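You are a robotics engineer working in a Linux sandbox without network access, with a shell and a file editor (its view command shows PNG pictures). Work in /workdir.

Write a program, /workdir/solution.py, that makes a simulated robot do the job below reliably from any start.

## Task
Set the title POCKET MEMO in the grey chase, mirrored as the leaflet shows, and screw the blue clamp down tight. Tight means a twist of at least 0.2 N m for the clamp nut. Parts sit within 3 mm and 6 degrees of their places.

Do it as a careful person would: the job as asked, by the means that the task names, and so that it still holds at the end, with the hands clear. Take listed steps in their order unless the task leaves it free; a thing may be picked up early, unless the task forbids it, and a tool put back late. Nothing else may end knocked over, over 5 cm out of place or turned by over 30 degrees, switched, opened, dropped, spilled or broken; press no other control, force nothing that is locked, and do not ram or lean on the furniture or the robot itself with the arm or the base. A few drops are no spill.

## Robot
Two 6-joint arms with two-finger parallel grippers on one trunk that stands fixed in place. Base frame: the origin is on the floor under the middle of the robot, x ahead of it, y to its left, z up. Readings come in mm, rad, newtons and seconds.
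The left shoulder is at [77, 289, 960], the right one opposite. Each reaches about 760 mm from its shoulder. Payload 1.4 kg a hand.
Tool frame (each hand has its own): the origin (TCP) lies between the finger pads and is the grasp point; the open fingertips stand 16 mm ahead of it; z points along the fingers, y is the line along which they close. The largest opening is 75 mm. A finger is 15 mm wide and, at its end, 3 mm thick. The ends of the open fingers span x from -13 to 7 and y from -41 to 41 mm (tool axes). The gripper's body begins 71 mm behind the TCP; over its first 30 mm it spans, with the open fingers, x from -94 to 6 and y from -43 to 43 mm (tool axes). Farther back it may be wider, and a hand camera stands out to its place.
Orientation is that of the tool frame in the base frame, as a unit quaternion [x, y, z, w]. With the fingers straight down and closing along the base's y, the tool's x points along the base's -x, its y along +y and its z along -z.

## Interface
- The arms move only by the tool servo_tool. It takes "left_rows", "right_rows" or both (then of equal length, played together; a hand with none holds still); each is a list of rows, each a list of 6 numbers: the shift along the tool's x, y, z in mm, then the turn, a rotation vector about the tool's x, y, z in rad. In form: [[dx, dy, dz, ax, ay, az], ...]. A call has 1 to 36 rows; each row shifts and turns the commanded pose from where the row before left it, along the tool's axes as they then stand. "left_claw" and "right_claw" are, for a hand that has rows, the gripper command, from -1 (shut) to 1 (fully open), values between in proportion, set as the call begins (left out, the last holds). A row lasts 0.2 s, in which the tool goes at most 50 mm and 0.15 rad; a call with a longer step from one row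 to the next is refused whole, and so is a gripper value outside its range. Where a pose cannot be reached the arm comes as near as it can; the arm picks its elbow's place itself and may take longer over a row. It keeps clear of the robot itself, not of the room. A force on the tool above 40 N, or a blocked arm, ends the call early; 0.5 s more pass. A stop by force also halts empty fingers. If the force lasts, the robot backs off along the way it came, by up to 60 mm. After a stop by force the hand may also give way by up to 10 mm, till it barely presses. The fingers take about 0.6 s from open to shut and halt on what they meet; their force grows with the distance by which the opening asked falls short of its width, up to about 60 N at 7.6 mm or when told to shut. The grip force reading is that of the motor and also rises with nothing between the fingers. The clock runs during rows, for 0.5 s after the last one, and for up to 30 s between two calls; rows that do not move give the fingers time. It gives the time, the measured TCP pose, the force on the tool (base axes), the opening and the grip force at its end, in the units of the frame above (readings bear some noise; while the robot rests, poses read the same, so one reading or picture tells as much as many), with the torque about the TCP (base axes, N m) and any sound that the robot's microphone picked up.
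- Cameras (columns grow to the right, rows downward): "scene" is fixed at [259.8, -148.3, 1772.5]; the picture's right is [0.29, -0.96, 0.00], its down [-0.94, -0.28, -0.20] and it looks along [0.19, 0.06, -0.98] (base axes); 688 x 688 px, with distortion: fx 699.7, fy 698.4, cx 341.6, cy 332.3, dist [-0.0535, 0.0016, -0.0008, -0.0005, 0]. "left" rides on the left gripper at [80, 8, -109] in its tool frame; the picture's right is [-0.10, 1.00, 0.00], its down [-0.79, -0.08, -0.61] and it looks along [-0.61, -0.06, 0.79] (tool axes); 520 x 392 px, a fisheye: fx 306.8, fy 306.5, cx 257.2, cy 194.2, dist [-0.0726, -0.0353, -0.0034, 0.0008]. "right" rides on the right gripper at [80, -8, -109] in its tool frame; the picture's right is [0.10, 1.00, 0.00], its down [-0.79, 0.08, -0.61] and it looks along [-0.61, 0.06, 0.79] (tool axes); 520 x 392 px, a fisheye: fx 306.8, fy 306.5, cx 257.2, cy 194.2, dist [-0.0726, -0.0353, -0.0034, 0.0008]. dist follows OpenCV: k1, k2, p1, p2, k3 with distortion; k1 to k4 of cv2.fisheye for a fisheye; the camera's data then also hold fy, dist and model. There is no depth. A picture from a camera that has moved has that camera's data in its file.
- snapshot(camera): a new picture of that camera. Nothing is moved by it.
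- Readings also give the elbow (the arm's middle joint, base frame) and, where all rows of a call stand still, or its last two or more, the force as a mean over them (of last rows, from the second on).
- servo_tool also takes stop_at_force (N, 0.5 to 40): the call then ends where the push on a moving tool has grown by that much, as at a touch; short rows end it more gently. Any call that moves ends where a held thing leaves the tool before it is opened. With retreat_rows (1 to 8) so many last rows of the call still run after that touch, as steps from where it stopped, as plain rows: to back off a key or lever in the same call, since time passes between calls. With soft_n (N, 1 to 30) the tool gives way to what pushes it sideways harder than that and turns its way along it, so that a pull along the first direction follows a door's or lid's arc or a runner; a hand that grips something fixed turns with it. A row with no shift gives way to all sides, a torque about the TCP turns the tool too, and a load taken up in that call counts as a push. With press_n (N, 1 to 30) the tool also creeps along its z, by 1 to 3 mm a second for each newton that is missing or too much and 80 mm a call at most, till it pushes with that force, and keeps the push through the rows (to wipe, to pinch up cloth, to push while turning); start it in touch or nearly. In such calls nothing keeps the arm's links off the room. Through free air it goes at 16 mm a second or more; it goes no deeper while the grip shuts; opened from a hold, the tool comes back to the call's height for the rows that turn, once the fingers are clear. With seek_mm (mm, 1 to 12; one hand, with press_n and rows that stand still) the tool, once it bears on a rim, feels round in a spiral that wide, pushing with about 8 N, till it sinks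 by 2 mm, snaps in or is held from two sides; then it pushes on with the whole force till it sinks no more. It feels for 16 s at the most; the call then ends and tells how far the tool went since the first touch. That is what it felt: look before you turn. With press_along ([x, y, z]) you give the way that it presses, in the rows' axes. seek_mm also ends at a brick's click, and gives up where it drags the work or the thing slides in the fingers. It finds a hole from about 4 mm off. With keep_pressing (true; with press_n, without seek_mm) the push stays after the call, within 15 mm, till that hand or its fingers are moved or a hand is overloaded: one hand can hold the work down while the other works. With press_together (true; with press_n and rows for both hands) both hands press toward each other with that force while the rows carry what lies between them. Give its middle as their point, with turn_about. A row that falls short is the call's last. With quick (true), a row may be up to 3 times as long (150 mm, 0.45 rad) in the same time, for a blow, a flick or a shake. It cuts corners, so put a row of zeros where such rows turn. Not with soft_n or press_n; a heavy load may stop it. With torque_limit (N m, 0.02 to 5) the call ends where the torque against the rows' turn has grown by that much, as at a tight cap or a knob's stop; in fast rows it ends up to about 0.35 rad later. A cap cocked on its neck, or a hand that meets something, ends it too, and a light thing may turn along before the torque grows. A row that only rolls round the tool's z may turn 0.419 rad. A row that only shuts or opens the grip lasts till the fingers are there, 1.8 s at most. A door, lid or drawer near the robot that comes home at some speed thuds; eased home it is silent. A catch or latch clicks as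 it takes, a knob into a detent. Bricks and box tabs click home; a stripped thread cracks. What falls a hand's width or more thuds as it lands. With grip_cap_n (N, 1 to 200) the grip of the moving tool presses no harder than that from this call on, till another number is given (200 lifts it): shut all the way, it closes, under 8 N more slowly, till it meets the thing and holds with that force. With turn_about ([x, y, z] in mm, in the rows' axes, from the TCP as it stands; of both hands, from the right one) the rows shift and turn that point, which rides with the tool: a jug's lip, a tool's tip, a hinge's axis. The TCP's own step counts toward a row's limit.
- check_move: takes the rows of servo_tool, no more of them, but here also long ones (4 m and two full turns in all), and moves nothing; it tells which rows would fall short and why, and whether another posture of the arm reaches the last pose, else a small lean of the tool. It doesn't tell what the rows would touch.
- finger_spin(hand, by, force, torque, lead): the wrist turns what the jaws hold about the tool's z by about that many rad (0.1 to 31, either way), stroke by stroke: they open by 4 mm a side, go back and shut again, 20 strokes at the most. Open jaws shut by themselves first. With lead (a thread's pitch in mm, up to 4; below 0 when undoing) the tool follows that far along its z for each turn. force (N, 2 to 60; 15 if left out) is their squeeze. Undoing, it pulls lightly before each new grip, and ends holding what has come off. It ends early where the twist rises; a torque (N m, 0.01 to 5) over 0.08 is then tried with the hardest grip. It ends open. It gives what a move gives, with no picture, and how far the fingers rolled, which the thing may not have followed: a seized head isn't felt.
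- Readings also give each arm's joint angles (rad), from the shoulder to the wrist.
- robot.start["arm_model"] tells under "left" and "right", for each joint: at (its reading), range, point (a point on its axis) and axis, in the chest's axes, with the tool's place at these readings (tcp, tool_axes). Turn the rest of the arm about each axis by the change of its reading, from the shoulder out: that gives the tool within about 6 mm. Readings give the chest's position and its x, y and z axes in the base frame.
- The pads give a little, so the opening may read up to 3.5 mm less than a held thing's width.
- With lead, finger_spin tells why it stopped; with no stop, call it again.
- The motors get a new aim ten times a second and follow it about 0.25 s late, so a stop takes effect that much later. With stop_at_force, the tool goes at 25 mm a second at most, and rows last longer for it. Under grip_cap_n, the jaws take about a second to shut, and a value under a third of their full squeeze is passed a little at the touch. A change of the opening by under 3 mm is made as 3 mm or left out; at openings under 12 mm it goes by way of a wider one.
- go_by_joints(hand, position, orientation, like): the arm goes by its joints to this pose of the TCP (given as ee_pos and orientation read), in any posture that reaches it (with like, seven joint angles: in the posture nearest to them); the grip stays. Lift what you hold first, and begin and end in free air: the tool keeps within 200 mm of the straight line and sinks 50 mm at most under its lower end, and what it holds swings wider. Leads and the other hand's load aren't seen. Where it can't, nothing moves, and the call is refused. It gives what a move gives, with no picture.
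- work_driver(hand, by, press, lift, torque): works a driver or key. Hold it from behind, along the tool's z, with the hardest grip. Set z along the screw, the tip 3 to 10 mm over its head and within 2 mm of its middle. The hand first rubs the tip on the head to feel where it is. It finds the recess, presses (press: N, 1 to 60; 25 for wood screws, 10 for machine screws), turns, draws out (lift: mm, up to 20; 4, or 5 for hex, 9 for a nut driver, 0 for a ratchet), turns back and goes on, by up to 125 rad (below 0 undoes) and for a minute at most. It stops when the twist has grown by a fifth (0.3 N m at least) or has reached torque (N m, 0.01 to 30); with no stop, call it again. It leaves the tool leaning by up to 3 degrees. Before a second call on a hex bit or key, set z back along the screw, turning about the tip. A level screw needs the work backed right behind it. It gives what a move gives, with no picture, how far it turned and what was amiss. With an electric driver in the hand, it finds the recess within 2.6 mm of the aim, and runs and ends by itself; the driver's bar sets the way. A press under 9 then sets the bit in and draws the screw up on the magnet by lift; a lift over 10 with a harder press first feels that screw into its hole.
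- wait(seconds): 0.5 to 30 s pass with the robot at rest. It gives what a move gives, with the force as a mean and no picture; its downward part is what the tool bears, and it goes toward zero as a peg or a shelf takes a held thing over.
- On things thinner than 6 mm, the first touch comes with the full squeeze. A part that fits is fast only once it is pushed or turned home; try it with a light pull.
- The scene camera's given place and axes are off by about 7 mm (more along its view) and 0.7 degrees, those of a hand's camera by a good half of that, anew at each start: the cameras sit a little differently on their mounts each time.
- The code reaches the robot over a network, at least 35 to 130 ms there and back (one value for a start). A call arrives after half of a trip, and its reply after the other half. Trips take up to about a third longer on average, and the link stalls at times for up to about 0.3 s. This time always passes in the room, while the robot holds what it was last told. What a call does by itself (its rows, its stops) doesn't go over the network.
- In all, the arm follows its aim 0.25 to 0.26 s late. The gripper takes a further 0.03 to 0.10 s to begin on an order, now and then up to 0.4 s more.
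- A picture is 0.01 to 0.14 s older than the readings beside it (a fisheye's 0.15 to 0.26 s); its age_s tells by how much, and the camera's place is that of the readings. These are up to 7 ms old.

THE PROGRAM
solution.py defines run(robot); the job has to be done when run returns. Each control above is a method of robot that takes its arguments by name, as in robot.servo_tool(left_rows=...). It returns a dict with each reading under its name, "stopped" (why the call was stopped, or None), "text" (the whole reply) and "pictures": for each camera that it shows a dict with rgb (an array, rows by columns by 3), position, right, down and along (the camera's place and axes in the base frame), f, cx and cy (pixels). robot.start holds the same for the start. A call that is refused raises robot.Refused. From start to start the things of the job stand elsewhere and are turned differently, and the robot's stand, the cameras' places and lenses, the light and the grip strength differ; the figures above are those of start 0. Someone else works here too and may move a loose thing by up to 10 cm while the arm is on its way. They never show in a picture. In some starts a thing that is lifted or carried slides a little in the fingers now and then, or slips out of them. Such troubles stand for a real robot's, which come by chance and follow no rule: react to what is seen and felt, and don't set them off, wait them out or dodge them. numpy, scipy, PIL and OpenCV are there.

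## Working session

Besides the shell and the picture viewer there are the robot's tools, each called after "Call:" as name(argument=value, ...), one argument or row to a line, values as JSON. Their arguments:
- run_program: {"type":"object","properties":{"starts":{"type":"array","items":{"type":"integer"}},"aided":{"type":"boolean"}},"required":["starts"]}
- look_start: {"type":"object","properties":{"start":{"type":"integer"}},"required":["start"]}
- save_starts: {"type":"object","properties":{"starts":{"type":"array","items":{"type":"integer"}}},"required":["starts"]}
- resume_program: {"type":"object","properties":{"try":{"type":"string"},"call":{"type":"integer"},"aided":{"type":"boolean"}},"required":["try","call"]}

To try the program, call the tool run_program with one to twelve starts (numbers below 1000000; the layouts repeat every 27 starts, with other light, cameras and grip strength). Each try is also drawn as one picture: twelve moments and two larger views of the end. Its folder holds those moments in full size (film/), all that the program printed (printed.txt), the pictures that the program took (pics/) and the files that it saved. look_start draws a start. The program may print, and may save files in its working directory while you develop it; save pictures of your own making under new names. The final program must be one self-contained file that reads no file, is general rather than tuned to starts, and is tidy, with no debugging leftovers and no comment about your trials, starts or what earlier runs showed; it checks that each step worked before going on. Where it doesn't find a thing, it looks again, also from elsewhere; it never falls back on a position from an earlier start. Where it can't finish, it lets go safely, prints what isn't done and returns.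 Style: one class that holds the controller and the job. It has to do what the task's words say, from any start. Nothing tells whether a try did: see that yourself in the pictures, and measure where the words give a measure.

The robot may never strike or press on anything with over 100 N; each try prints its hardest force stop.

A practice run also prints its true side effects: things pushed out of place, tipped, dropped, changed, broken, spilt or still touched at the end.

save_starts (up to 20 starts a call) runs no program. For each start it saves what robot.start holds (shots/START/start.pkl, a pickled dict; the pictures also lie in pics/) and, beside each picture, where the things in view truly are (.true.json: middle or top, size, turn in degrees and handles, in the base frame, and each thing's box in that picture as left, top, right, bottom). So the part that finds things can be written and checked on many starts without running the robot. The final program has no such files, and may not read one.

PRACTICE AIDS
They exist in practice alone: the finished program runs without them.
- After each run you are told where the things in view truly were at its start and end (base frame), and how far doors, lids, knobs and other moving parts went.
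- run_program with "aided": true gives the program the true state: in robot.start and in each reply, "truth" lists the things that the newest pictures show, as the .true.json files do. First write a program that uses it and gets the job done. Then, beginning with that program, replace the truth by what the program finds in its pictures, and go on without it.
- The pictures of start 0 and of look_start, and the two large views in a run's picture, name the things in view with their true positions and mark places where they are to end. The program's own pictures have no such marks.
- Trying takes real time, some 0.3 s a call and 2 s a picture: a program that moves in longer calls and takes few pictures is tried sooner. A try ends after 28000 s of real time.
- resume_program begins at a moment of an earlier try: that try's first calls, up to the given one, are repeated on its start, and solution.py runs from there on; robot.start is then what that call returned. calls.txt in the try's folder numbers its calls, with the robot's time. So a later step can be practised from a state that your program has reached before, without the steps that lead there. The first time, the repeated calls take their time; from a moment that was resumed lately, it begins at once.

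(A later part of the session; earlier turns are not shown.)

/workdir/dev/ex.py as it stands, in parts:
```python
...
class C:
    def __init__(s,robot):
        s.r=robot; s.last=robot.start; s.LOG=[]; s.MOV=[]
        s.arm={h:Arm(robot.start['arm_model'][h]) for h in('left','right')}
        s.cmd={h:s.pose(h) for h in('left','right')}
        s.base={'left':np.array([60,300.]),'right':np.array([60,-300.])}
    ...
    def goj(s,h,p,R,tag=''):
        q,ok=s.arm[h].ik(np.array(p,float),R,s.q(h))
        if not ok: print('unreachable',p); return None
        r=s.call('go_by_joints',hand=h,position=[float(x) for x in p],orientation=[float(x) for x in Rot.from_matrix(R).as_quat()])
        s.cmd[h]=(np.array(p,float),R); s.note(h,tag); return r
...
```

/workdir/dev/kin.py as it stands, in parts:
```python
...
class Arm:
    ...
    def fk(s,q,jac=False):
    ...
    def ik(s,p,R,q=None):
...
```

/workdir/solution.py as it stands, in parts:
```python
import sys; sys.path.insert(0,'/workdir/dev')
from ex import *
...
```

View /workdir/v/a.png

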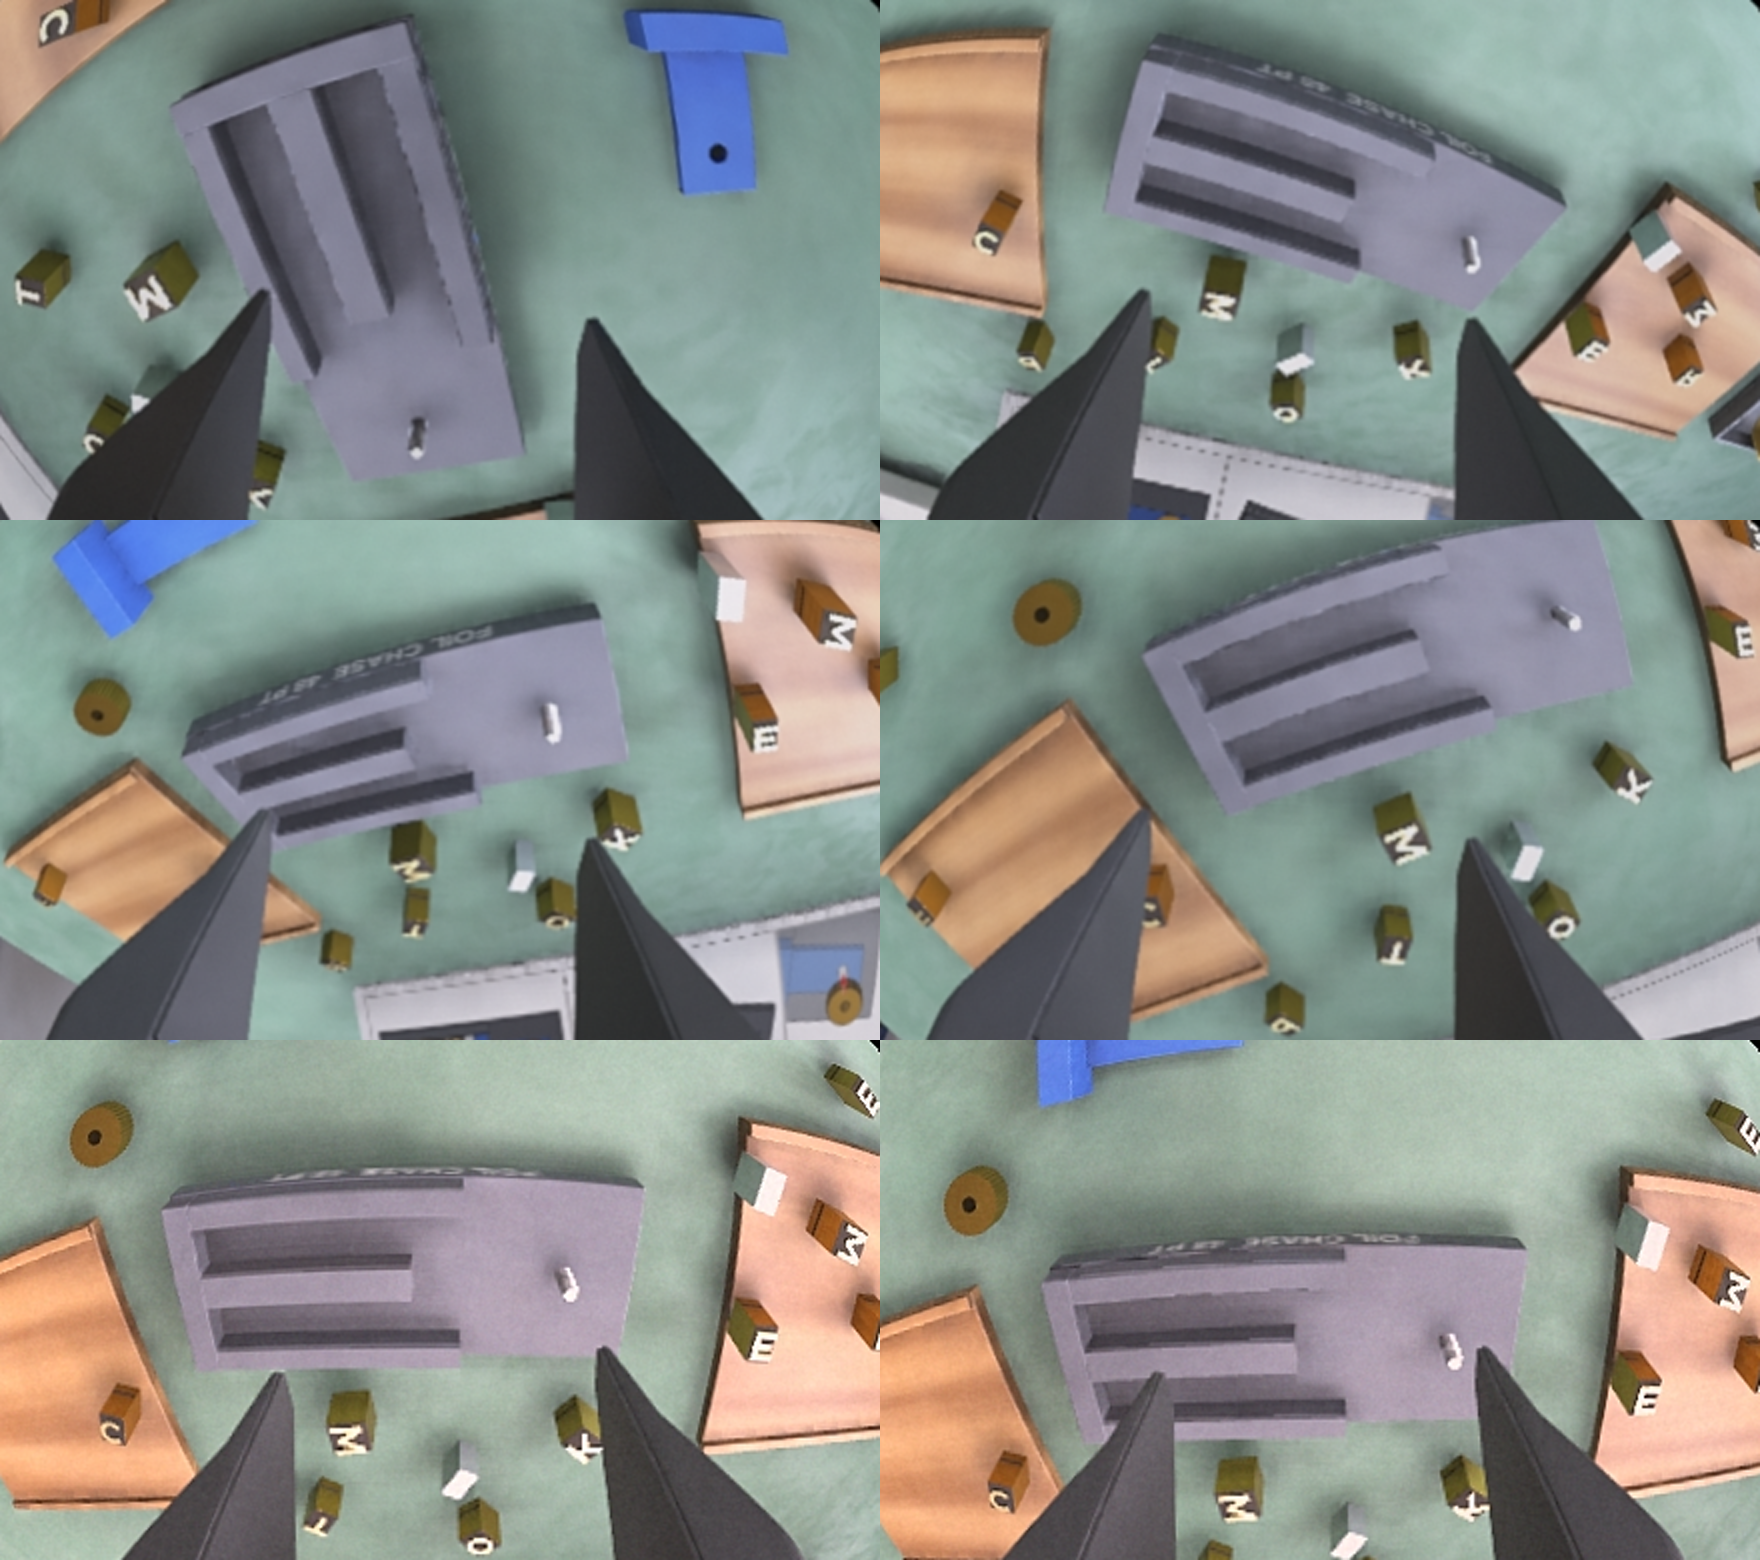

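```bash
cd /workdir; cat > dev/vis.py <<'EOF'
import numpy as np, cv2
from scipy.spatial.transform import Rotation as Rot
from scipy.ndimage import map_coordinates
def rv(v): return cv2.Rodrigues(np.asarray(v,float))[0]
def logr(R): return Rot.from_matrix(R).as_rotvec()
def T_(R=None,p=(0,0,0)):
    T=np.eye(4); 
    if R is not None: T[:3,:3]=R
    T[:3,3]=p; return T
def ap(T,P): return np.asarray(P)@T[:3,:3].T+T[:3,3]
inv=np.linalg.inv
class View:
    def __init__(s,pic):
        s.rgb=pic['rgb']; s.f=np.array([pic['f'],pic['fy']]); s.c=np.array([pic['cx'],pic['cy']]); s.k=np.array(pic['dist']); s.fish=pic['model']=='fisheye'
        R=Rot.from_matrix(np.array([pic['right'],pic['down'],pic['along']]).T).as_matrix()
        s.T=T_(R,pic['position']); s.h,s.w=s.rgb.shape[:2]
        s.img=np.log(cv2.GaussianBlur(s.rgb.astype(np.float32),(0,0),.6)+25)
    def proj(s,P):
        x,y,z=P[...,0],P[...,1],P[...,2]
        if s.fish:
            r=np.hypot(x,y)+1e-9; t=np.minimum(np.arctan2(r,z),1.3); t2=t*t; k=s.k
            d=t*(1+t2*(k[0]+t2*(k[1]+t2*(k[2]+t2*k[3]))))/r
            return np.stack([x*d,y*d],-1)*s.f+s.c
        x=x/z;y=y/z;r2=x*x+y*y;k=s.k;g=1+r2*(k[0]+r2*(k[1]+r2*k[4]))
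        return np.stack([x*g+2*k[2]*x*y+k[3]*(r2+2*x*x),y*g+k[2]*(r2+2*y*y)+2*k[3]*x*y],-1)*s.f+s.c
    def rays(s,uv):
        m=(np.asarray(uv,float)-s.c)/s.f; r=np.linalg.norm(m,axis=-1,keepdims=True)+1e-9
        t=np.linspace(0,1.3,400);k=s.k;t2=t*t
        td=t*(1+t2*(k[0]+t2*(k[1]+t2*(k[2]+t2*k[3]))))
        th=np.interp(r,td,t)
        return np.concatenate([m/r*np.sin(th),np.cos(th)],-1)
    def sample(s,img,uv):
        sh=uv.shape[:-1]; m=uv.reshape(-1,sh[-1],2).astype(np.float32)
        o=cv2.remap(img,m,None,cv2.INTER_LINEAR,borderMode=cv2.BORDER_REPLICATE)
        return o.reshape(sh+img.shape[2:])
def inside(B,P): return ((P[:,None]>B[:,0])&(P[:,None]<B[:,1])).all(2).any(1)
def edges(B,step,idx=None):
    """points on creases of union of boxes: returns idx (box,axis,s1,s2,t)"""
    I=[]
    for b,(lo,hi) in enumerate(B):
        for a in range(3):
            n=max(1,int(round((hi[a]-lo[a])/step)))
            for s1 in (0,1):
                for s2 in (0,1):
                    for t in (np.arange(n)+.5)/n:
                        w=np.zeros(3);w[a]=t;w[(a+1)%3]=s1;w[(a+2)%3]=s2
                        I.append((b,a,*w))
    I=np.array(I);P,D=epts(B,I)
    e=np.eye(3);a=I[:,1].astype(int);u=e[(a+1)%3]*.05;v=e[(a+2)%3]*.05
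    n=sum(inside(B,P+i*u+j*v).astype(int) for i in(-1,1) for j in (-1,1))
    return I[(n==1)|(n==3)],n[(n==1)|(n==3)]
def epts(B,I):
    b=I[:,0].astype(int);return B[b,0]+(B[b,1]-B[b,0])*I[:,2:],np.eye(3)[I[:,1].astype(int)]
def hidden(B,eye,P,m=.15):
    d=(P-eye)[:,None]; d=np.where(abs(d)<1e-9,1e-9,d)
    t0=(B[:,0]+m-eye)/d;t1=(B[:,1]-m-eye)/d
    a=np.minimum(t0,t1).max(2);b=np.maximum(t0,t1).min(2)
    return ((a<b)&(a<1)&(b>0)).any(1)
def search(v,uv,nrm,rng,ds=.5):
    s=np.arange(-rng-1,rng+1+ds/2,ds);tan=nrm[:,::-1]*[1,-1]
    pr=sum(v.sample(v.img,uv[:,None]+nrm[:,None]*s[:,None]+tan[:,None]*t) for t in(-1.5,0,1.5))/3
    g=np.linalg.norm(pr[:,2:]-pr[:,:-2],axis=2)/(2*ds);s=s[1:-1]
    pk=(g[:,1:-1]>=g[:,:-2])&(g[:,1:-1]>=g[:,2:])
    sc=np.where(pk,np.sqrt(g[:,1:-1])*np.exp(-.5*(s[1:-1]/(.7*rng))**2),0)
    j=sc.argmax(1)+1;i=np.arange(len(j));a,b,c=g[i,j-1],g[i,j],g[i,j+1]
    off=s[j]+ds*np.clip(.5*(a-c)/np.minimum(a-2*b+c,-1e-9),-1,1)
    return off,np.where(sc.max(1)>0,b,0)
def normals(v,Pc,Dc):
    uv=v.proj(Pc);t=v.proj(Pc+.1*Dc)-uv;L=np.linalg.norm(t,axis=1,keepdims=True)+1e-9;t/=L
    return uv,t[:,::-1]*[-1,1],L[:,0]*10
def inimg(v,uv,m=4): return (uv[:,0]>m)&(uv[:,1]>m)&(uv[:,0]<v.w-m)&(uv[:,1]<v.h-m)&(np.linalg.norm(uv-v.c,axis=1)<280)
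def big(im,k): return cv2.resize(np.ascontiguousarray(im[:,:,::-1]),None,fx=k,fy=k,interpolation=cv2.INTER_CUBIC)
def dots(im,uv,k,col=(0,0,255),r=1):
    for p in uv: cv2.circle(im,tuple(int(x) for x in np.round(((p+.5)*k-.5)*16)),r*16,col,-1,cv2.LINE_AA,4)
EOF
cat > dev/fitchase.py <<'EOF'
import sys,pickle; sys.path.insert(0,'/workdir/dev')
from vis import *
np.set_printoptions(precision=2,suppress=True,linewidth=200)
names='hb hr xw ym yi yo xs xm hm hw yw xo'.split()
g0=np.array([12,20,73,6,24,35,-17,-2,20,20,35.9,82.9])
def boxes(g):
    hb,hr,xw,ym,yi,yo,xs,xm,hm,hw,yw,xo=g
    return np.array([[[-83,-36,0],[83,36,hb]],[[xw,-yw,hb],[xo,yw,hw]],[[xs,yi,hb],[xw,yo,hr]],[[xs,-yo,hb],[xw,-yi,hr]],[[xm,-ym,hb],[xw,ym,hm]]],float)
def gripmask(views):
    S=np.array([cv2.GaussianBlur(v.rgb.astype(np.float32),(0,0),1) for v in views]); 
    gr=(S[...,1]-(S[...,0]+S[...,2])/2)/(S.mean(3)+20)
    m=(np.percentile(gr,85,axis=0)<.09).astype(np.uint8); m[:140]=0
    return cv2.dilate(m,np.ones((9,9)))>0
def gn(v,T,B,I,rngs,mask):
    P,D=epts(B,I)
    for rng in rngs:
        ok=~hidden(B,inv(T)[:3,3],P); Pc=ap(T,P); uv,n,L=normals(v,Pc,D@T[:3,:3].T)
        ok&=inimg(v,uv)&(L>.5); u=np.clip(uv.round().astype(int),0,[v.w-1,v.h-1]); ok&=~mask[u[:,1],u[:,0]]
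        if ok.sum()<30: return T,None
        off,g=search(v,uv[ok],n[ok],rng); w0=np.minimum(g/.08,1)*(g>.012)
        Jm=np.array([((v.proj(ap(T@dT(np.eye(6)[i]*.01),P[ok]))-uv[ok])*n[ok]).sum(1)/.01 for i in range(6)]).T
        d=np.zeros(6)
        for _ in range(5):
            r=off-Jm@d;w=w0/(1+(r/(.3*rng))**2)**2
            d=np.linalg.solve(Jm.T@(Jm*w[:,None])+np.eye(6)*.02*rng,Jm.T@(w*off))
        T=T@dT(d)
    return T,dict(ok=ok,n=n[ok],tgt=uv[ok]+n[ok]*off[:,None],w=w,r=r,score=(w0*(abs(r)<1)).sum()/ok.sum())
def dT(d): return T_(rv(d[3:]/60),d[:3])
def coarse(v,T,B,I,mask):
    P,D=epts(B,I);ok=~hidden(B,inv(T)[:3,3],P);P=P[ok];D=D[ok]
    im=cv2.GaussianBlur(v.img,(0,0),1.2);gx=cv2.Sobel(im,cv2.CV_32F,1,0)/8;gy=cv2.Sobel(im,cv2.CV_32F,0,1)/8;gx[mask]=0;gy[mask]=0
    best=[]
    for yaw in (-4,0,4):
      for dx in range(-18,19,3):
        for dy in range(-18,19,3):
            T2=T@T_(rv([0,0,np.radians(yaw)]),[dx,dy,0]);uv,n,L=normals(v,ap(T2,P),D@T2[:3,:3].T)
            a=v.sample(gx,uv[None])[0]*n[:,:1]+v.sample(gy,uv[None])[0]*n[:,1:]
            best.append(((np.minimum(np.linalg.norm(a,axis=1),.05)*inimg(v,uv)).sum(),T2))
    best.sort(key=lambda x:-x[0]); return [b[1] for b in best[:5]]
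if __name__=='__main__':
    B=boxes(g0);I,_=edges(B,3);Ic,_=edges(B,8)
    items=[]
    for run in ('004_start11','004_start38'):
        L,M=pickle.load(open(f'/workdir/runs/{run}/log.pkl','rb'))
        for h in ('left','right'):
            ls=[l for l in L if l['cam']==h];vs=[View(l['pic']) for l in ls];mask=gripmask(vs)
            W=T_(rv([0,0,np.radians(-96)]),[457,-21,740])
            for l,v in zip(ls,vs):
                res=[gn(v,T,B,I,(8,6,5,4,3,3,2,2),mask) for T in coarse(v,inv(v.T)@W,B,Ic,mask)]
                res=[r for r in res if r[1]]
                if not res: continue
                T,m=max(res,key=lambda r:r[1]['score'])
                items.append(dict(run=run,h=h,v=v,T=T,mask=mask,l=l,m=m))
    g=g0.copy()
    for it in range(8):
        H=np.eye(len(g))*.5;b=np.zeros(len(g));B=boxes(g);I,_=edges(B,3)
        for x in items:
            v=x['v'];T,m=gn(v,x['T'],B,I,(3,2) if it<4 else (1.5,),x['mask'])
            if m is None: continue
            x['T']=T;x['m']=m
            if m['ok'].sum()<200 or m['score']<.3: continue
            Io=I[m['ok']];P,_=epts(B,Io);uv=v.proj(ap(T,P));n=m['n'];r=((m['tgt']-uv)*n).sum(1);w=m['w']
            Jp=np.array([((v.proj(ap(T@dT(np.eye(6)[i]*.01),P))-uv)*n).sum(1)/.01 for i in range(6)]).T
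            Jg=np.array([((v.proj(ap(T,epts(boxes(g+np.eye(len(g))[i]*.01),Io)[0]))-uv)*n).sum(1)/.01 for i in range(len(g))]).T
            K=np.linalg.solve(Jp.T@(Jp*w[:,None]),Jp.T*w);Jg=Jg-Jp@(K@Jg);r=r-Jp@(K@r)
            H+=Jg.T@(Jg*w[:,None]);b+=Jg.T@(w*r)
        g=g+np.linalg.solve(H,b)*1.3;print(dict(zip(names,g.round(2).tolist())),np.mean([x['m']['score'] for x in items]))
    pickle.dump((g,items),open('/workdir/dev/chasefit.pkl','wb'))
    ims=[]
    for j in (44,47,66,74):
        x=items[j];im=big(x['v'].rgb,3);P,_=epts(B,I[x['m']['ok']]);dots(im,x['v'].proj(ap(x['T'],P)),3);ims.append(im[:750,300:1300])
    cv2.imwrite('/workdir/v/a.png',np.vstack([np.hstack(ims[:2]),np.hstack(ims[2:])]))
EOF
time python3 dev/fitchase.py
```

```text
{'hb': 12.08, 'hr': 20.49, 'xw': 72.97, 'ym': 6.12, 'yi': 24.12, 'yo': 35.0, 'xs': -17.25, 'xm': -2.11, 'hm': 20.63, 'hw': 20.41, 'yw': 35.77, 'xo': 82.99} 0.5879674137066839
{'hb': 12.08, 'hr': 20.91, 'xw': 72.87, 'ym': 6.23, 'yi': 24.25, 'yo': 34.99, 'xs': -17.5, 'xm': -2.21, 'hm': 21.13, 'hw': 20.83, 'yw': 35.65, 'xo': 83.07} 0.5890306747382958
{'hb': 12.11, 'hr': 21.33, 'xw': 72.71, 'ym': 6.33, 'yi': 24.39, 'yo': 34.99, 'xs': -17.79, 'xm': -2.38, 'hm': 21.6, 'hw': 21.17, 'yw': 35.56, 'xo': 83.08} 0.6132690427727525
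{'hb': 12.1, 'hr': 21.74, 'xw': 72.53, 'ym': 6.42, 'yi': 24.53, 'yo': 34.98, 'xs': -18.11, 'xm': -2.55, 'hm': 22.03, 'hw': 21.51, 'yw': 35.48, 'xo': 83.1} 0.6380892033988743
{'hb': 12.08, 'hr': 21.97, 'xw': 72.4, 'ym': 6.45, 'yi': 24.62, 'yo': 34.95, 'xs': -18.34, 'xm': -2.68, 'hm': 22.21, 'hw': 21.68, 'yw': 35.43, 'xo': 83.09} 0.6639804649937612
{'hb': 12.07, 'hr': 22.21, 'xw': 72.3, 'ym': 6.48, 'yi': 24.69, 'yo': 34.92, 'xs': -18.57, 'xm': -2.78, 'hm': 22.42, 'hw': 21.86, 'yw': 35.36, 'xo': 83.09} 0.6762426421116756
{'hb': 12.06, 'hr': 22.45, 'xw': 72.22, 'ym': 6.51, 'yi': 24.76, 'yo': 34.88, 'xs': -18.78, 'xm': -2.84, 'hm': 22.62, 'hw': 22.01, 'yw': 35.3, 'xo': 83.08} 0.6905034674176386
{'hb': 12.02, 'hr': 22.65, 'xw': 72.16, 'ym': 6.53, 'yi': 24.81, 'yo': 34.83, 'xs': -18.98, 'xm': -2.88, 'hm': 22.8, 'hw': 22.1, 'yw': 35.22, 'xo': 83.06} 0.7017822998680416
real	0m20.275s
user	0m18.986s
sys	0m1.327s
```

View /workdir/v/a.png

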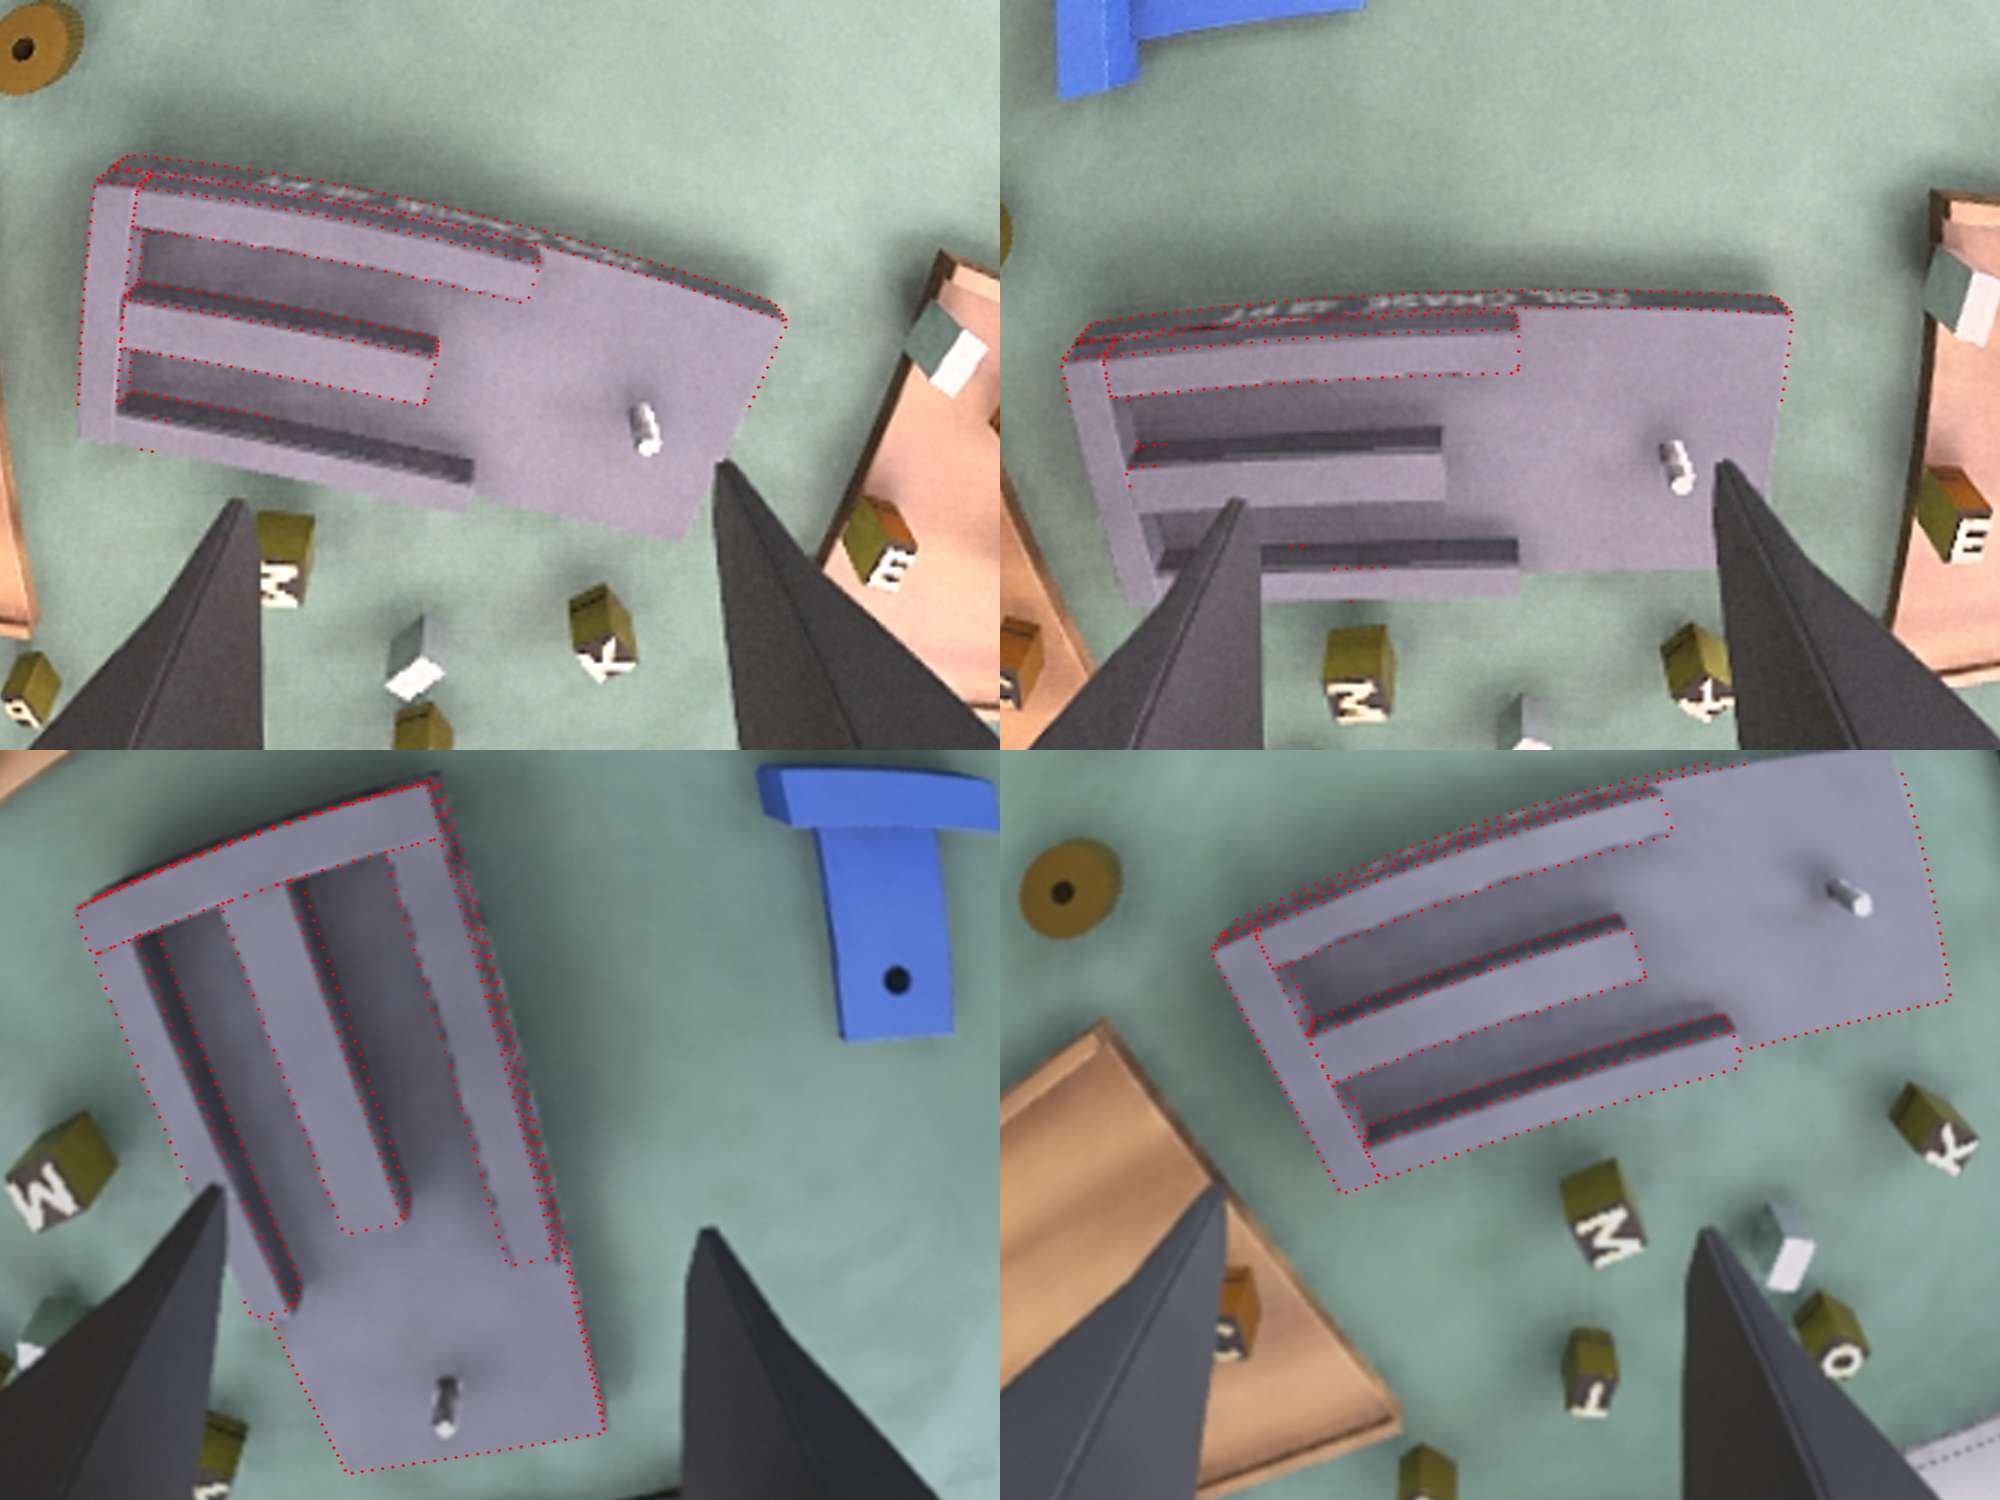

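```bash
cd /workdir; sed -i 's/g0=np.array(.*/g0=np.array([12,23.3,72,6.6,25,34.8,-19.5,-3,23.3,23.3,35.2,83])/; s/np.percentile(gr,85,axis=0)<.09/np.percentile(gr,100,axis=0)<.1/; s/for it in range(8)/for it in range(16)/; s/if it<4/if it<8/' dev/fitchase.py; python3 dev/fitchase.py | tail -3 | cut -c1-200; cat > dev/err.py <<'EOF'
import sys,pickle; sys.path.insert(0,'/workdir/dev')
from vis import *
from fitchase import *
g,items=pickle.load(open('/workdir/dev/chasefit.pkl','rb'))
W=T_(rv([0,0,np.radians(-96)]),[457,-21,740])
np.set_printoptions(precision=1,suppress=True,linewidth=200)
for x in items:
    if x['run']!='004_start38':continue
    h=x['h'];Tc=W@inv(x['T']);l=x['l']['last']
    Tr=T_(Rot.from_quat(l[h+'_orientation']).as_matrix(),l[h+'_ee_pos']);X=inv(Tr)@x['v'].T
    Tt=Tc@inv(X); E=inv(Tr)@Tt
    print(h[0],'%.2f %d'%(x['m']['score'],x['m']['ok'].sum()),'q',np.degrees(l[h+'_joint angles'])[[0,1,3,4,5,6]].round().astype(int),'dp w',Tt[:3,3]-Tr[:3,3],'rot w',np.degrees(logr(Tt[:3,:3]@Tr[:3,:3].T)),'rot tool',np.degrees(logr(E[:3,:3])))
EOF
python3 dev/err.py
```

```text
{'hb': 11.37, 'hr': 22.73, 'xw': 71.24, 'ym': 6.59, 'yi': 24.98, 'yo': 34.47, 'xs': -20.38, 'xm': -3.28, 'hm': 22.79, 'hw': 22.07, 'yw': 34.74, 'xo': 82.14} 0.7950517081757167
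{'hb': 11.36, 'hr': 22.72, 'xw': 71.21, 'ym': 6.59, 'yi': 24.98, 'yo': 34.47, 'xs': -20.39, 'xm': -3.29, 'hm': 22.77, 'hw': 22.05, 'yw': 34.74, 'xo': 82.11} 0.7941389895851685
{'hb': 11.35, 'hr': 22.7, 'xw': 71.19, 'ym': 6.59, 'yi': 24.98, 'yo': 34.47, 'xs': -20.4, 'xm': -3.31, 'hm': 22.76, 'hw': 22.02, 'yw': 34.73, 'xo': 82.09} 0.7934752991904449
l 0.88 418 q [34 68 29 82 90 48] dp w [-2.8 -6.4 -4.7] rot w [ 0.8 -2.2  0.7] rot tool [-0.3 -2.3 -0.7]
l 0.88 413 q [35 74 17 87 90 34] dp w [ 2.8 -3.7 -5.4] rot w [-0.3 -0.8  0.9] rot tool [ 0.3 -0.8 -0.9]
l 0.84 387 q [36 74 16 88 89 31] dp w [ 0.9 -3.4 -5.9] rot w [-0.4 -2.   0.9] rot tool [ 0.2 -2.  -0.8]
l 0.84 320 q [36 75 18 88 89 33] dp w [-1.2 -4.2 -5.7] rot w [ 0.4 -1.5  0.7] rot tool [-0.4 -1.5 -0.7]
l 0.88 513 q [36 72 17 86 92 34] dp w [-0.4 -3.3 -5.6] rot w [-1.  -1.7  0.6] rot tool [ 0.9 -1.8 -0.7]
l 0.84 319 q [ 40  51  49  73 107  85] dp w [-1.4 -4.6 -5.8] rot w [ 0.8 -2.6  1.3] rot tool [ 1.  -2.5 -1.4]
l 0.65 279 q [ 39  40  70  67 106 117] dp w [ 5.2 -3.6  1.1] rot w [0.3 1.  0.2] rot tool [-1.1 -0.1  0.1]
l 0.81 259 q [ 41  41  69  67 110 111] dp w [-1.7 -2.9 -5.4] rot w [ 0.3 -3.3  1.4] rot tool [ 2.5 -1.7 -2. ]
l 0.90 531 q [ 45  45  68  66 106  89] dp w [ 0.3 -4.5 -4.8] rot w [ 0.5 -2.4  1.1] rot tool [ 1.  -2.1 -1.4]
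l 0.88 459 q [ 52  53  49  67 103 -22] dp w [-3.  -5.  -4.2] rot w [ 0.1 -1.2  1.2] rot tool [-1.3  0.1 -1.1]
l 0.84 425 q [ 56  57  47  75 105 -77] dp w [-8.6 -8.8 -8.8] rot w [ 2.2 -3.9  1.5] rot tool [-1.   4.3 -1.5]
l 0.89 517 q [ 52  52  56  74 117  98] dp w [-1.8 -6.3 -5.5] rot w [-0.2 -2.1  0.2] rot tool [ 1.4 -1.3 -0.9]
l 0.86 516 q [ 46  49  60  70 106 106] dp w [-2.  -4.8 -5.3] rot w [ 0.2 -2.3  0.3] rot tool [ 1.8 -1.4 -0.7]
l 0.87 590 q [ 56  59  37  87 121 105] dp w [-0.3 -5.5 -4.1] rot w [-0.5 -2.1  0.5] rot tool [ 1.4 -1.1 -1.3]
l 0.81 224 q [ 44  59  47  73  91 -68] dp w [-6.4 -4.3 -4.1] rot w [ 0.3 -2.2  0.9] rot tool [-1.9  1.1 -0.9]
l 0.88 340 q [44 58 47 72 99 59] dp w [-2.  -5.7 -6.1] rot w [ 0.2 -1.7  0.7] rot tool [ 0.1 -1.7 -0.8]
l 0.65 168 q [ 44  65  45  71  91 -70] dp w [-4.  -2.1 -4.9] rot w [ 1.1 -2.2  0.8] rot tool [-1.5  1.9 -0.8]
l 0.88 405 q [36 52 59 60 95 29] dp w [-3.  -4.9 -6.3] rot w [-0.7 -1.7  0.3] rot tool [ 0.4 -1.7 -0.4]
l 0.77 237 q [ 45  60  47  70  90 -74] dp w [-4.1 -2.4 -3.4] rot w [ 0.4 -1.9  1. ] rot tool [-1.5  1.4 -0.9]
l 0.85 495 q [ 47  58  44  75 107  77] dp w [-0.2 -4.5 -6.3] rot w [ 0.1 -2.1  0.8] rot tool [ 0.7 -1.8 -1.1]
l 0.83 409 q [29 56 58 65 91 67] dp w [-0.  -2.1 -3.9] rot w [ 0.5 -1.9  1. ] rot tool [ 0.8 -1.8 -1. ]
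l 0.88 440 q [ 37  49  64  67 100  90] dp w [ 0.2 -3.8 -3.9] rot w [ 0.1 -1.7  0.7] rot tool [ 1.1 -1.1 -0.9]
r 0.73 579 q [ 38  58  55  66  90 -26] dp w [-2.5  6.3 -6.4] rot w [ 0.2 -3.  -0.4] rot tool [ 2.6 -1.4  0.4]
r 0.72 515 q [ 31  45  69  59  77 -53] dp w [-2.9  5.6 -3.6] rot w [-0.3 -0.4 -0.6] rot tool [0.6 0.2 0.4]
r 0.82 468 q [ 43  55  56  68  89 -97] dp w [-6.2  0.8 -4. ] rot w [-0.2 -1.1 -0.8] rot tool [0.6 1.  0.7]
r 0.81 541 q [36 39 80 46 97 23] dp w [ 1.6  5.1 -2.7] rot w [ 0.1 -1.6 -0.3] rot tool [ 0.3 -1.5  0.3]
r 0.80 386 q [25 58 49 73 91 80] dp w [ 2.9 -1.5 -3.4] rot w [-0.6 -2.7 -0.2] rot tool [-1.9 -2.   0.2]
r 0.75 477 q [ 31  47  69  64  69 -86] dp w [-5.   1.5 -3.5] rot w [-0.9 -1.  -0.8] rot tool [0.8 1.2 0.6]
r 0.65 289 q [ 44  56  60  63  89 -56] dp w [-5.4  3.8 -3. ] rot w [-0.9 -1.8 -0.7] rot tool [1.6 1.2 0.7]
r 0.79 521 q [ 43  47  67  61 109  72] dp w [ 3.5  2.6 -2.5] rot w [-0.2 -1.7 -0.5] rot tool [-0.4 -1.5  0.6]
r 0.79 485 q [26 54 54 71 91 58] dp w [ 5.4 -0.8 -5.1] rot w [-1.  -2.5 -0.7] rot tool [-0.4 -2.6  0.7]
r 0.71 465 q [31 53 56 59 91  1] dp w [ 0.6  2.9 -5.2] rot w [ 0.5 -3.  -0.5] rot tool [ 1.2 -2.8  0.3]
r 0.74 291 q [ 45  65  38  77  90 -41] dp w [-5.3  3.9 -5.7] rot w [ 0.2 -2.9 -0.4] rot tool [ 2.9 -0.4  0.4]
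r 0.67 382 q [ 40  74  19  86  89 -23] dp w [-4.   4.6 -6.9] rot w [ 1.1 -3.9  0.2] rot tool [ 2.9 -2.8 -0.4]
r 0.85 360 q [ 18  35 101  38  80 106] dp w [ 0.5 -4.9 -6.5] rot w [-1.3 -3.2 -0.5] rot tool [-3.2 -1.4 -0.2]
r 0.83 300 q [ 17  34 101  41  80 117] dp w [-0.6 -7.5 -7.1] rot w [ 1.  -3.  -0.3] rot tool [-2.8  1.5 -0.2]
r 0.81 288 q [ 17  34 101  41  80 117] dp w [ 0.5 -6.6 -6.1] rot w [-0.2 -1.7 -0.5] rot tool [-1.8  0.1  0.1]
r 0.82 526 q [ 33  24 105  38  95  67] dp w [ 5.2 -0.3 -1.7] rot w [-0.7 -1.5 -1.1] rot tool [-0.1 -1.8  0.9]
r 0.77 554 q [32 36 86 50 81  2] dp w [ 1.8  5.1 -2.7] rot w [-0.4 -1.4 -0.7] rot tool [ 1.1 -1.1  0.4]
r 0.80 555 q [ 32  25 108  26  74 -25] dp w [-0.5  3.5 -1.8] rot w [-0.5 -1.2 -1. ] rot tool [ 1.6 -0.3  0.4]
r 0.77 319 q [ 16  36 102  38  80  98] dp w [ 2.  -5.  -5.6] rot w [-0.6 -2.7 -0.3] rot tool [-2.6 -1.  -0.2]
r 0.79 375 q [  6  36 117  25  61  93] dp w [ 1.4 -3.7 -8.9] rot w [-1.5 -2.  -0.7] rot tool [-2.1 -1.6 -0.3]
r 0.83 397 q [ 19  27 113  37  79 106] dp w [ 2.7 -6.8 -7.2] rot w [-1.  -2.2 -0.6] rot tool [-2.2 -1.1  0.2]
r 0.76 329 q [  9  35 107  36  69  93] dp w [ 1.7 -2.2  1. ] rot w [-6.  -1.7 -1.1] rot tool [-1.3 -6.2  0.5]
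```

```bash
cd /workdir; cp dev/vis.py dev/vis_log.py; for gam in 1.0 2.2; do python3 - <<EOF
import re
s=open('dev/vis_log.py').read()
s=s.replace("s.img=np.log(cv2.GaussianBlur(s.rgb.astype(np.float32),(0,0),.6)+25)","s.img=cv2.GaussianBlur((s.rgb.astype(np.float32)/130)**$gam/$gam,(0,0),.5)")
open('dev/vis.py','w').write(s)
EOF
python3 dev/fitchase.py | tail -1 | cut -c1-200; done
```

```text
{'hb': 11.23, 'hr': 22.93, 'xw': 71.13, 'ym': 6.41, 'yi': 25.31, 'yo': 34.48, 'xs': -20.61, 'xm': -3.45, 'hm': 22.9, 'hw': 22.49, 'yw': 34.85, 'xo': 81.8} 0.8234685167063581
{'hb': 11.45, 'hr': 23.66, 'xw': 71.63, 'ym': 6.22, 'yi': 25.63, 'yo': 34.48, 'xs': -20.38, 'xm': -3.12, 'hm': 23.59, 'hw': 23.61, 'yw': 34.97, 'xo': 82.12} 0.7781383606926855
```

```bash
cd /workdir; python3 - <<EOF
s=open('dev/vis_log.py').read()
s=s.replace("s.img=np.log(cv2.GaussianBlur(s.rgb.astype(np.float32),(0,0),.6)+25)","s.img=cv2.GaussianBlur((s.rgb.astype(np.float32)/130)**1.4/1.4,(0,0),.5)")
open('dev/vis.py','w').write(s)
s=open('dev/fitchase.py').read()
s=s.replace("g0=np.array([12,23.3,72,6.6,25,34.8,-19.5,-3,23.3,23.3,35.2,83])","g0=np.array([11.6,23.4,71.5,6.35,25.45,34.6,-20.3,-3.1,23.4,23.4,34.6,82])")
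s=s.replace("range(16)","range(int(sys.argv[1]))").replace("if it<8","if it<3")
s=s.replace("g=g+np.linalg.solve(H,b)*1.3","g=g+np.linalg.solve(H,b)*float(sys.argv[2])")
open('dev/fitchase.py','w').write(s)
EOF
python3 dev/fitchase.py 6 0 | tail -1 | cut -c1-200
cat > dev/cal.py <<'EOF'
import sys,pickle; sys.path.insert(0,'/workdir/dev')
from vis import *
from fitchase import *
from kin import Arm,J
from scipy.optimize import least_squares
g,items=pickle.load(open('/workdir/dev/chasefit.pkl','rb'))
B=boxes(g);I,_=edges(B,3)
np.set_printoptions(precision=2,suppress=True,linewidth=200)
W=T_(rv([0,0,np.radians(-96)]),[457,-21,740])
am=pickle.load(open('/workdir/shots/11/start.pkl','rb'))['arm_model']
def nomX(h):
    s=1 if h=='left' else -1
    return T_(Rot.from_matrix(np.array([[-.098*s,.995,0],[-.788,-.078*s,-.611],[-.608,-.06*s,.792]]).T).as_matrix(),[80.4,8*s,-108.7])
for run in ('004_start11','004_start38'):
  for h in ('left','right'):
    A=Arm(am[h]);X=nomX(h);its=[x for x in items if x['run']==run and x['h']==h and x['m']['ok'].sum()>300 and x['m']['score']>.65]
    for x in its:
        Tr=x['v'].T@inv(X);x['q'],_=A.ik(Tr[:3,3],Tr[:3,:3],np.array(x['l']['last'][h+'_joint angles'])[J])
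        p,R,Jm=A.fk(x['q'],True);x['Tr']=Tr
        # gravity torque of a mass near the wrist
        pw=p+R@[-43,0,-130];A_=Jm[3:].T;Jv=Jm[:3].T+np.cross(A_,pw-p);x['tau']=-Jv[:,2]/400
        P,_=epts(B,I[x['m']['ok']]);v=x['v'];uv=v.proj(ap(x['T'],P))
        Jp=np.array([((v.proj(ap(x['T']@dT(np.eye(6)[i]*.01),P))-uv)*x['m']['n']).sum(1)/.01 for i in range(6)]).T
        x['L']=np.linalg.cholesky(Jp.T@(Jp*x['m']['w'][:,None])/x['m']['w'].sum()).T
    def pred(z,x,mode):
        dq=z[6:12]+z[12:18]*x['tau']*(mode>0)
        p,R=A.fk(x['q']+np.radians(dq));Tt=T_(R,p)
        return inv(Tt@X@T_(rv(np.radians(z[3:6])),z[:3]))@W@T_(rv([0,0,np.radians(z[20])]),[z[18],z[19],0])
    def dev(z,x,mode):
        E=inv(x['T'])@pred(z,x,mode);return np.r_[E[:3,3],logr(E[:3,:3])*60]
    sig=np.r_[[3]*3,[.4]*3,[2]*6,[3]*6,.3,.3,.3]
    for mode in (0,1):
        f=lambda z:np.r_[np.concatenate([x['L']@dev(z,x,mode) for x in its]),z/sig*.5]
        z=least_squares(f,np.zeros(21),loss='soft_l1').x
        D=np.array([dev(z,x,mode) for x in its])
        print(run,h,len(its),'cam',z[:6],'dq',z[6:12],'flex',z[12:18],'\n    rms',D.std(0),'px',np.sqrt(np.mean([np.sum((x['L']@d)**2) for x,d in zip(its,D)])).round(2))
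EOF
python3 dev/cal.py
```

```text
{'hb': 11.6, 'hr': 23.4, 'xw': 71.5, 'ym': 6.35, 'yi': 25.45, 'yo': 34.6, 'xs': -20.3, 'xm': -3.1, 'hm': 23.4, 'hw': 23.4, 'yw': 34.6, 'xo': 82.0} 0.8154873984612159
004_start11 left 20 cam [ 1.57 -0.54 -5.34 -0.41  0.13 -0.04] dq [ 0.68  0.63 -0.15 -0.58  1.01  1.13] flex [ 0.  0. -0.  0.  0.  0.] 
    rms [1.48 1.28 0.82 1.2  0.47 0.31] px 1.68
004_start11 left 20 cam [ 1.68 -0.15 -5.61 -0.36  0.1  -0.05] dq [ 0.6  -1.93  0.32 -1.08  0.86  0.82] flex [ 0.    1.8   0.5  -4.35  1.21 -0.02] 
    rms [1.5  1.2  0.75 1.18 0.46 0.31] px 1.61
004_start11 right 16 cam [-4.26  2.98 -4.44 -0.46  0.12  0.33] dq [ 0.31  0.95  0.04 -0.85  0.7   0.91] flex [-0.  0.  0. -0.  0.  0.] 
    rms [1.14 1.46 1.68 1.84 0.99 0.39] px 1.25
004_start11 right 16 cam [-3.92  2.33 -3.36 -0.47  0.02  0.23] dq [ 0.4  -0.27  0.13 -1.34  0.86  1.02] flex [-0.    0.68  0.99 -0.96  1.34  0.  ] 
    rms [1.14 1.41 1.76 1.81 0.98 0.39] px 1.22
004_start38 left 16 cam [-0.41  0.88 -3.69 -0.45 -0.07 -0.11] dq [ 0.57  0.12  1.37 -1.93  0.9   1.57] flex [ 0.  0. -0. -0.  0. -0.] 
    rms [1.62 2.28 0.91 0.75 0.9  0.36] px 2.95
004_start38 left 16 cam [-0.62  0.7  -3.54 -0.44 -0.04 -0.07] dq [ 0.56 -1.35 -0.08 -2.12  0.89  1.46] flex [ 0.    1.02  2.9  -4.83  1.31 -0.  ] 
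    rms [1.63 2.27 1.04 0.74 0.91 0.37] px 2.89
004_start38 right 16 cam [ 0.68  4.74 -1.38 -0.72  0.31  0.24] dq [ 0.23  0.9   0.1  -0.89  0.73  0.88] flex [0. 0. 0. 0. 0. 0.] 
    rms [1.28 1.36 1.54 1.46 1.16 0.36] px 1.27
004_start38 right 16 cam [ 1.14  4.35 -0.22 -0.62  0.19  0.13] dq [ 0.28 -0.59  0.77 -1.31  0.8   0.99] flex [ 0.    0.92 -0.03  0.52  2.41  0.01] 
    rms [1.28 1.39 1.82 1.46 1.14 0.37] px 1.21
```

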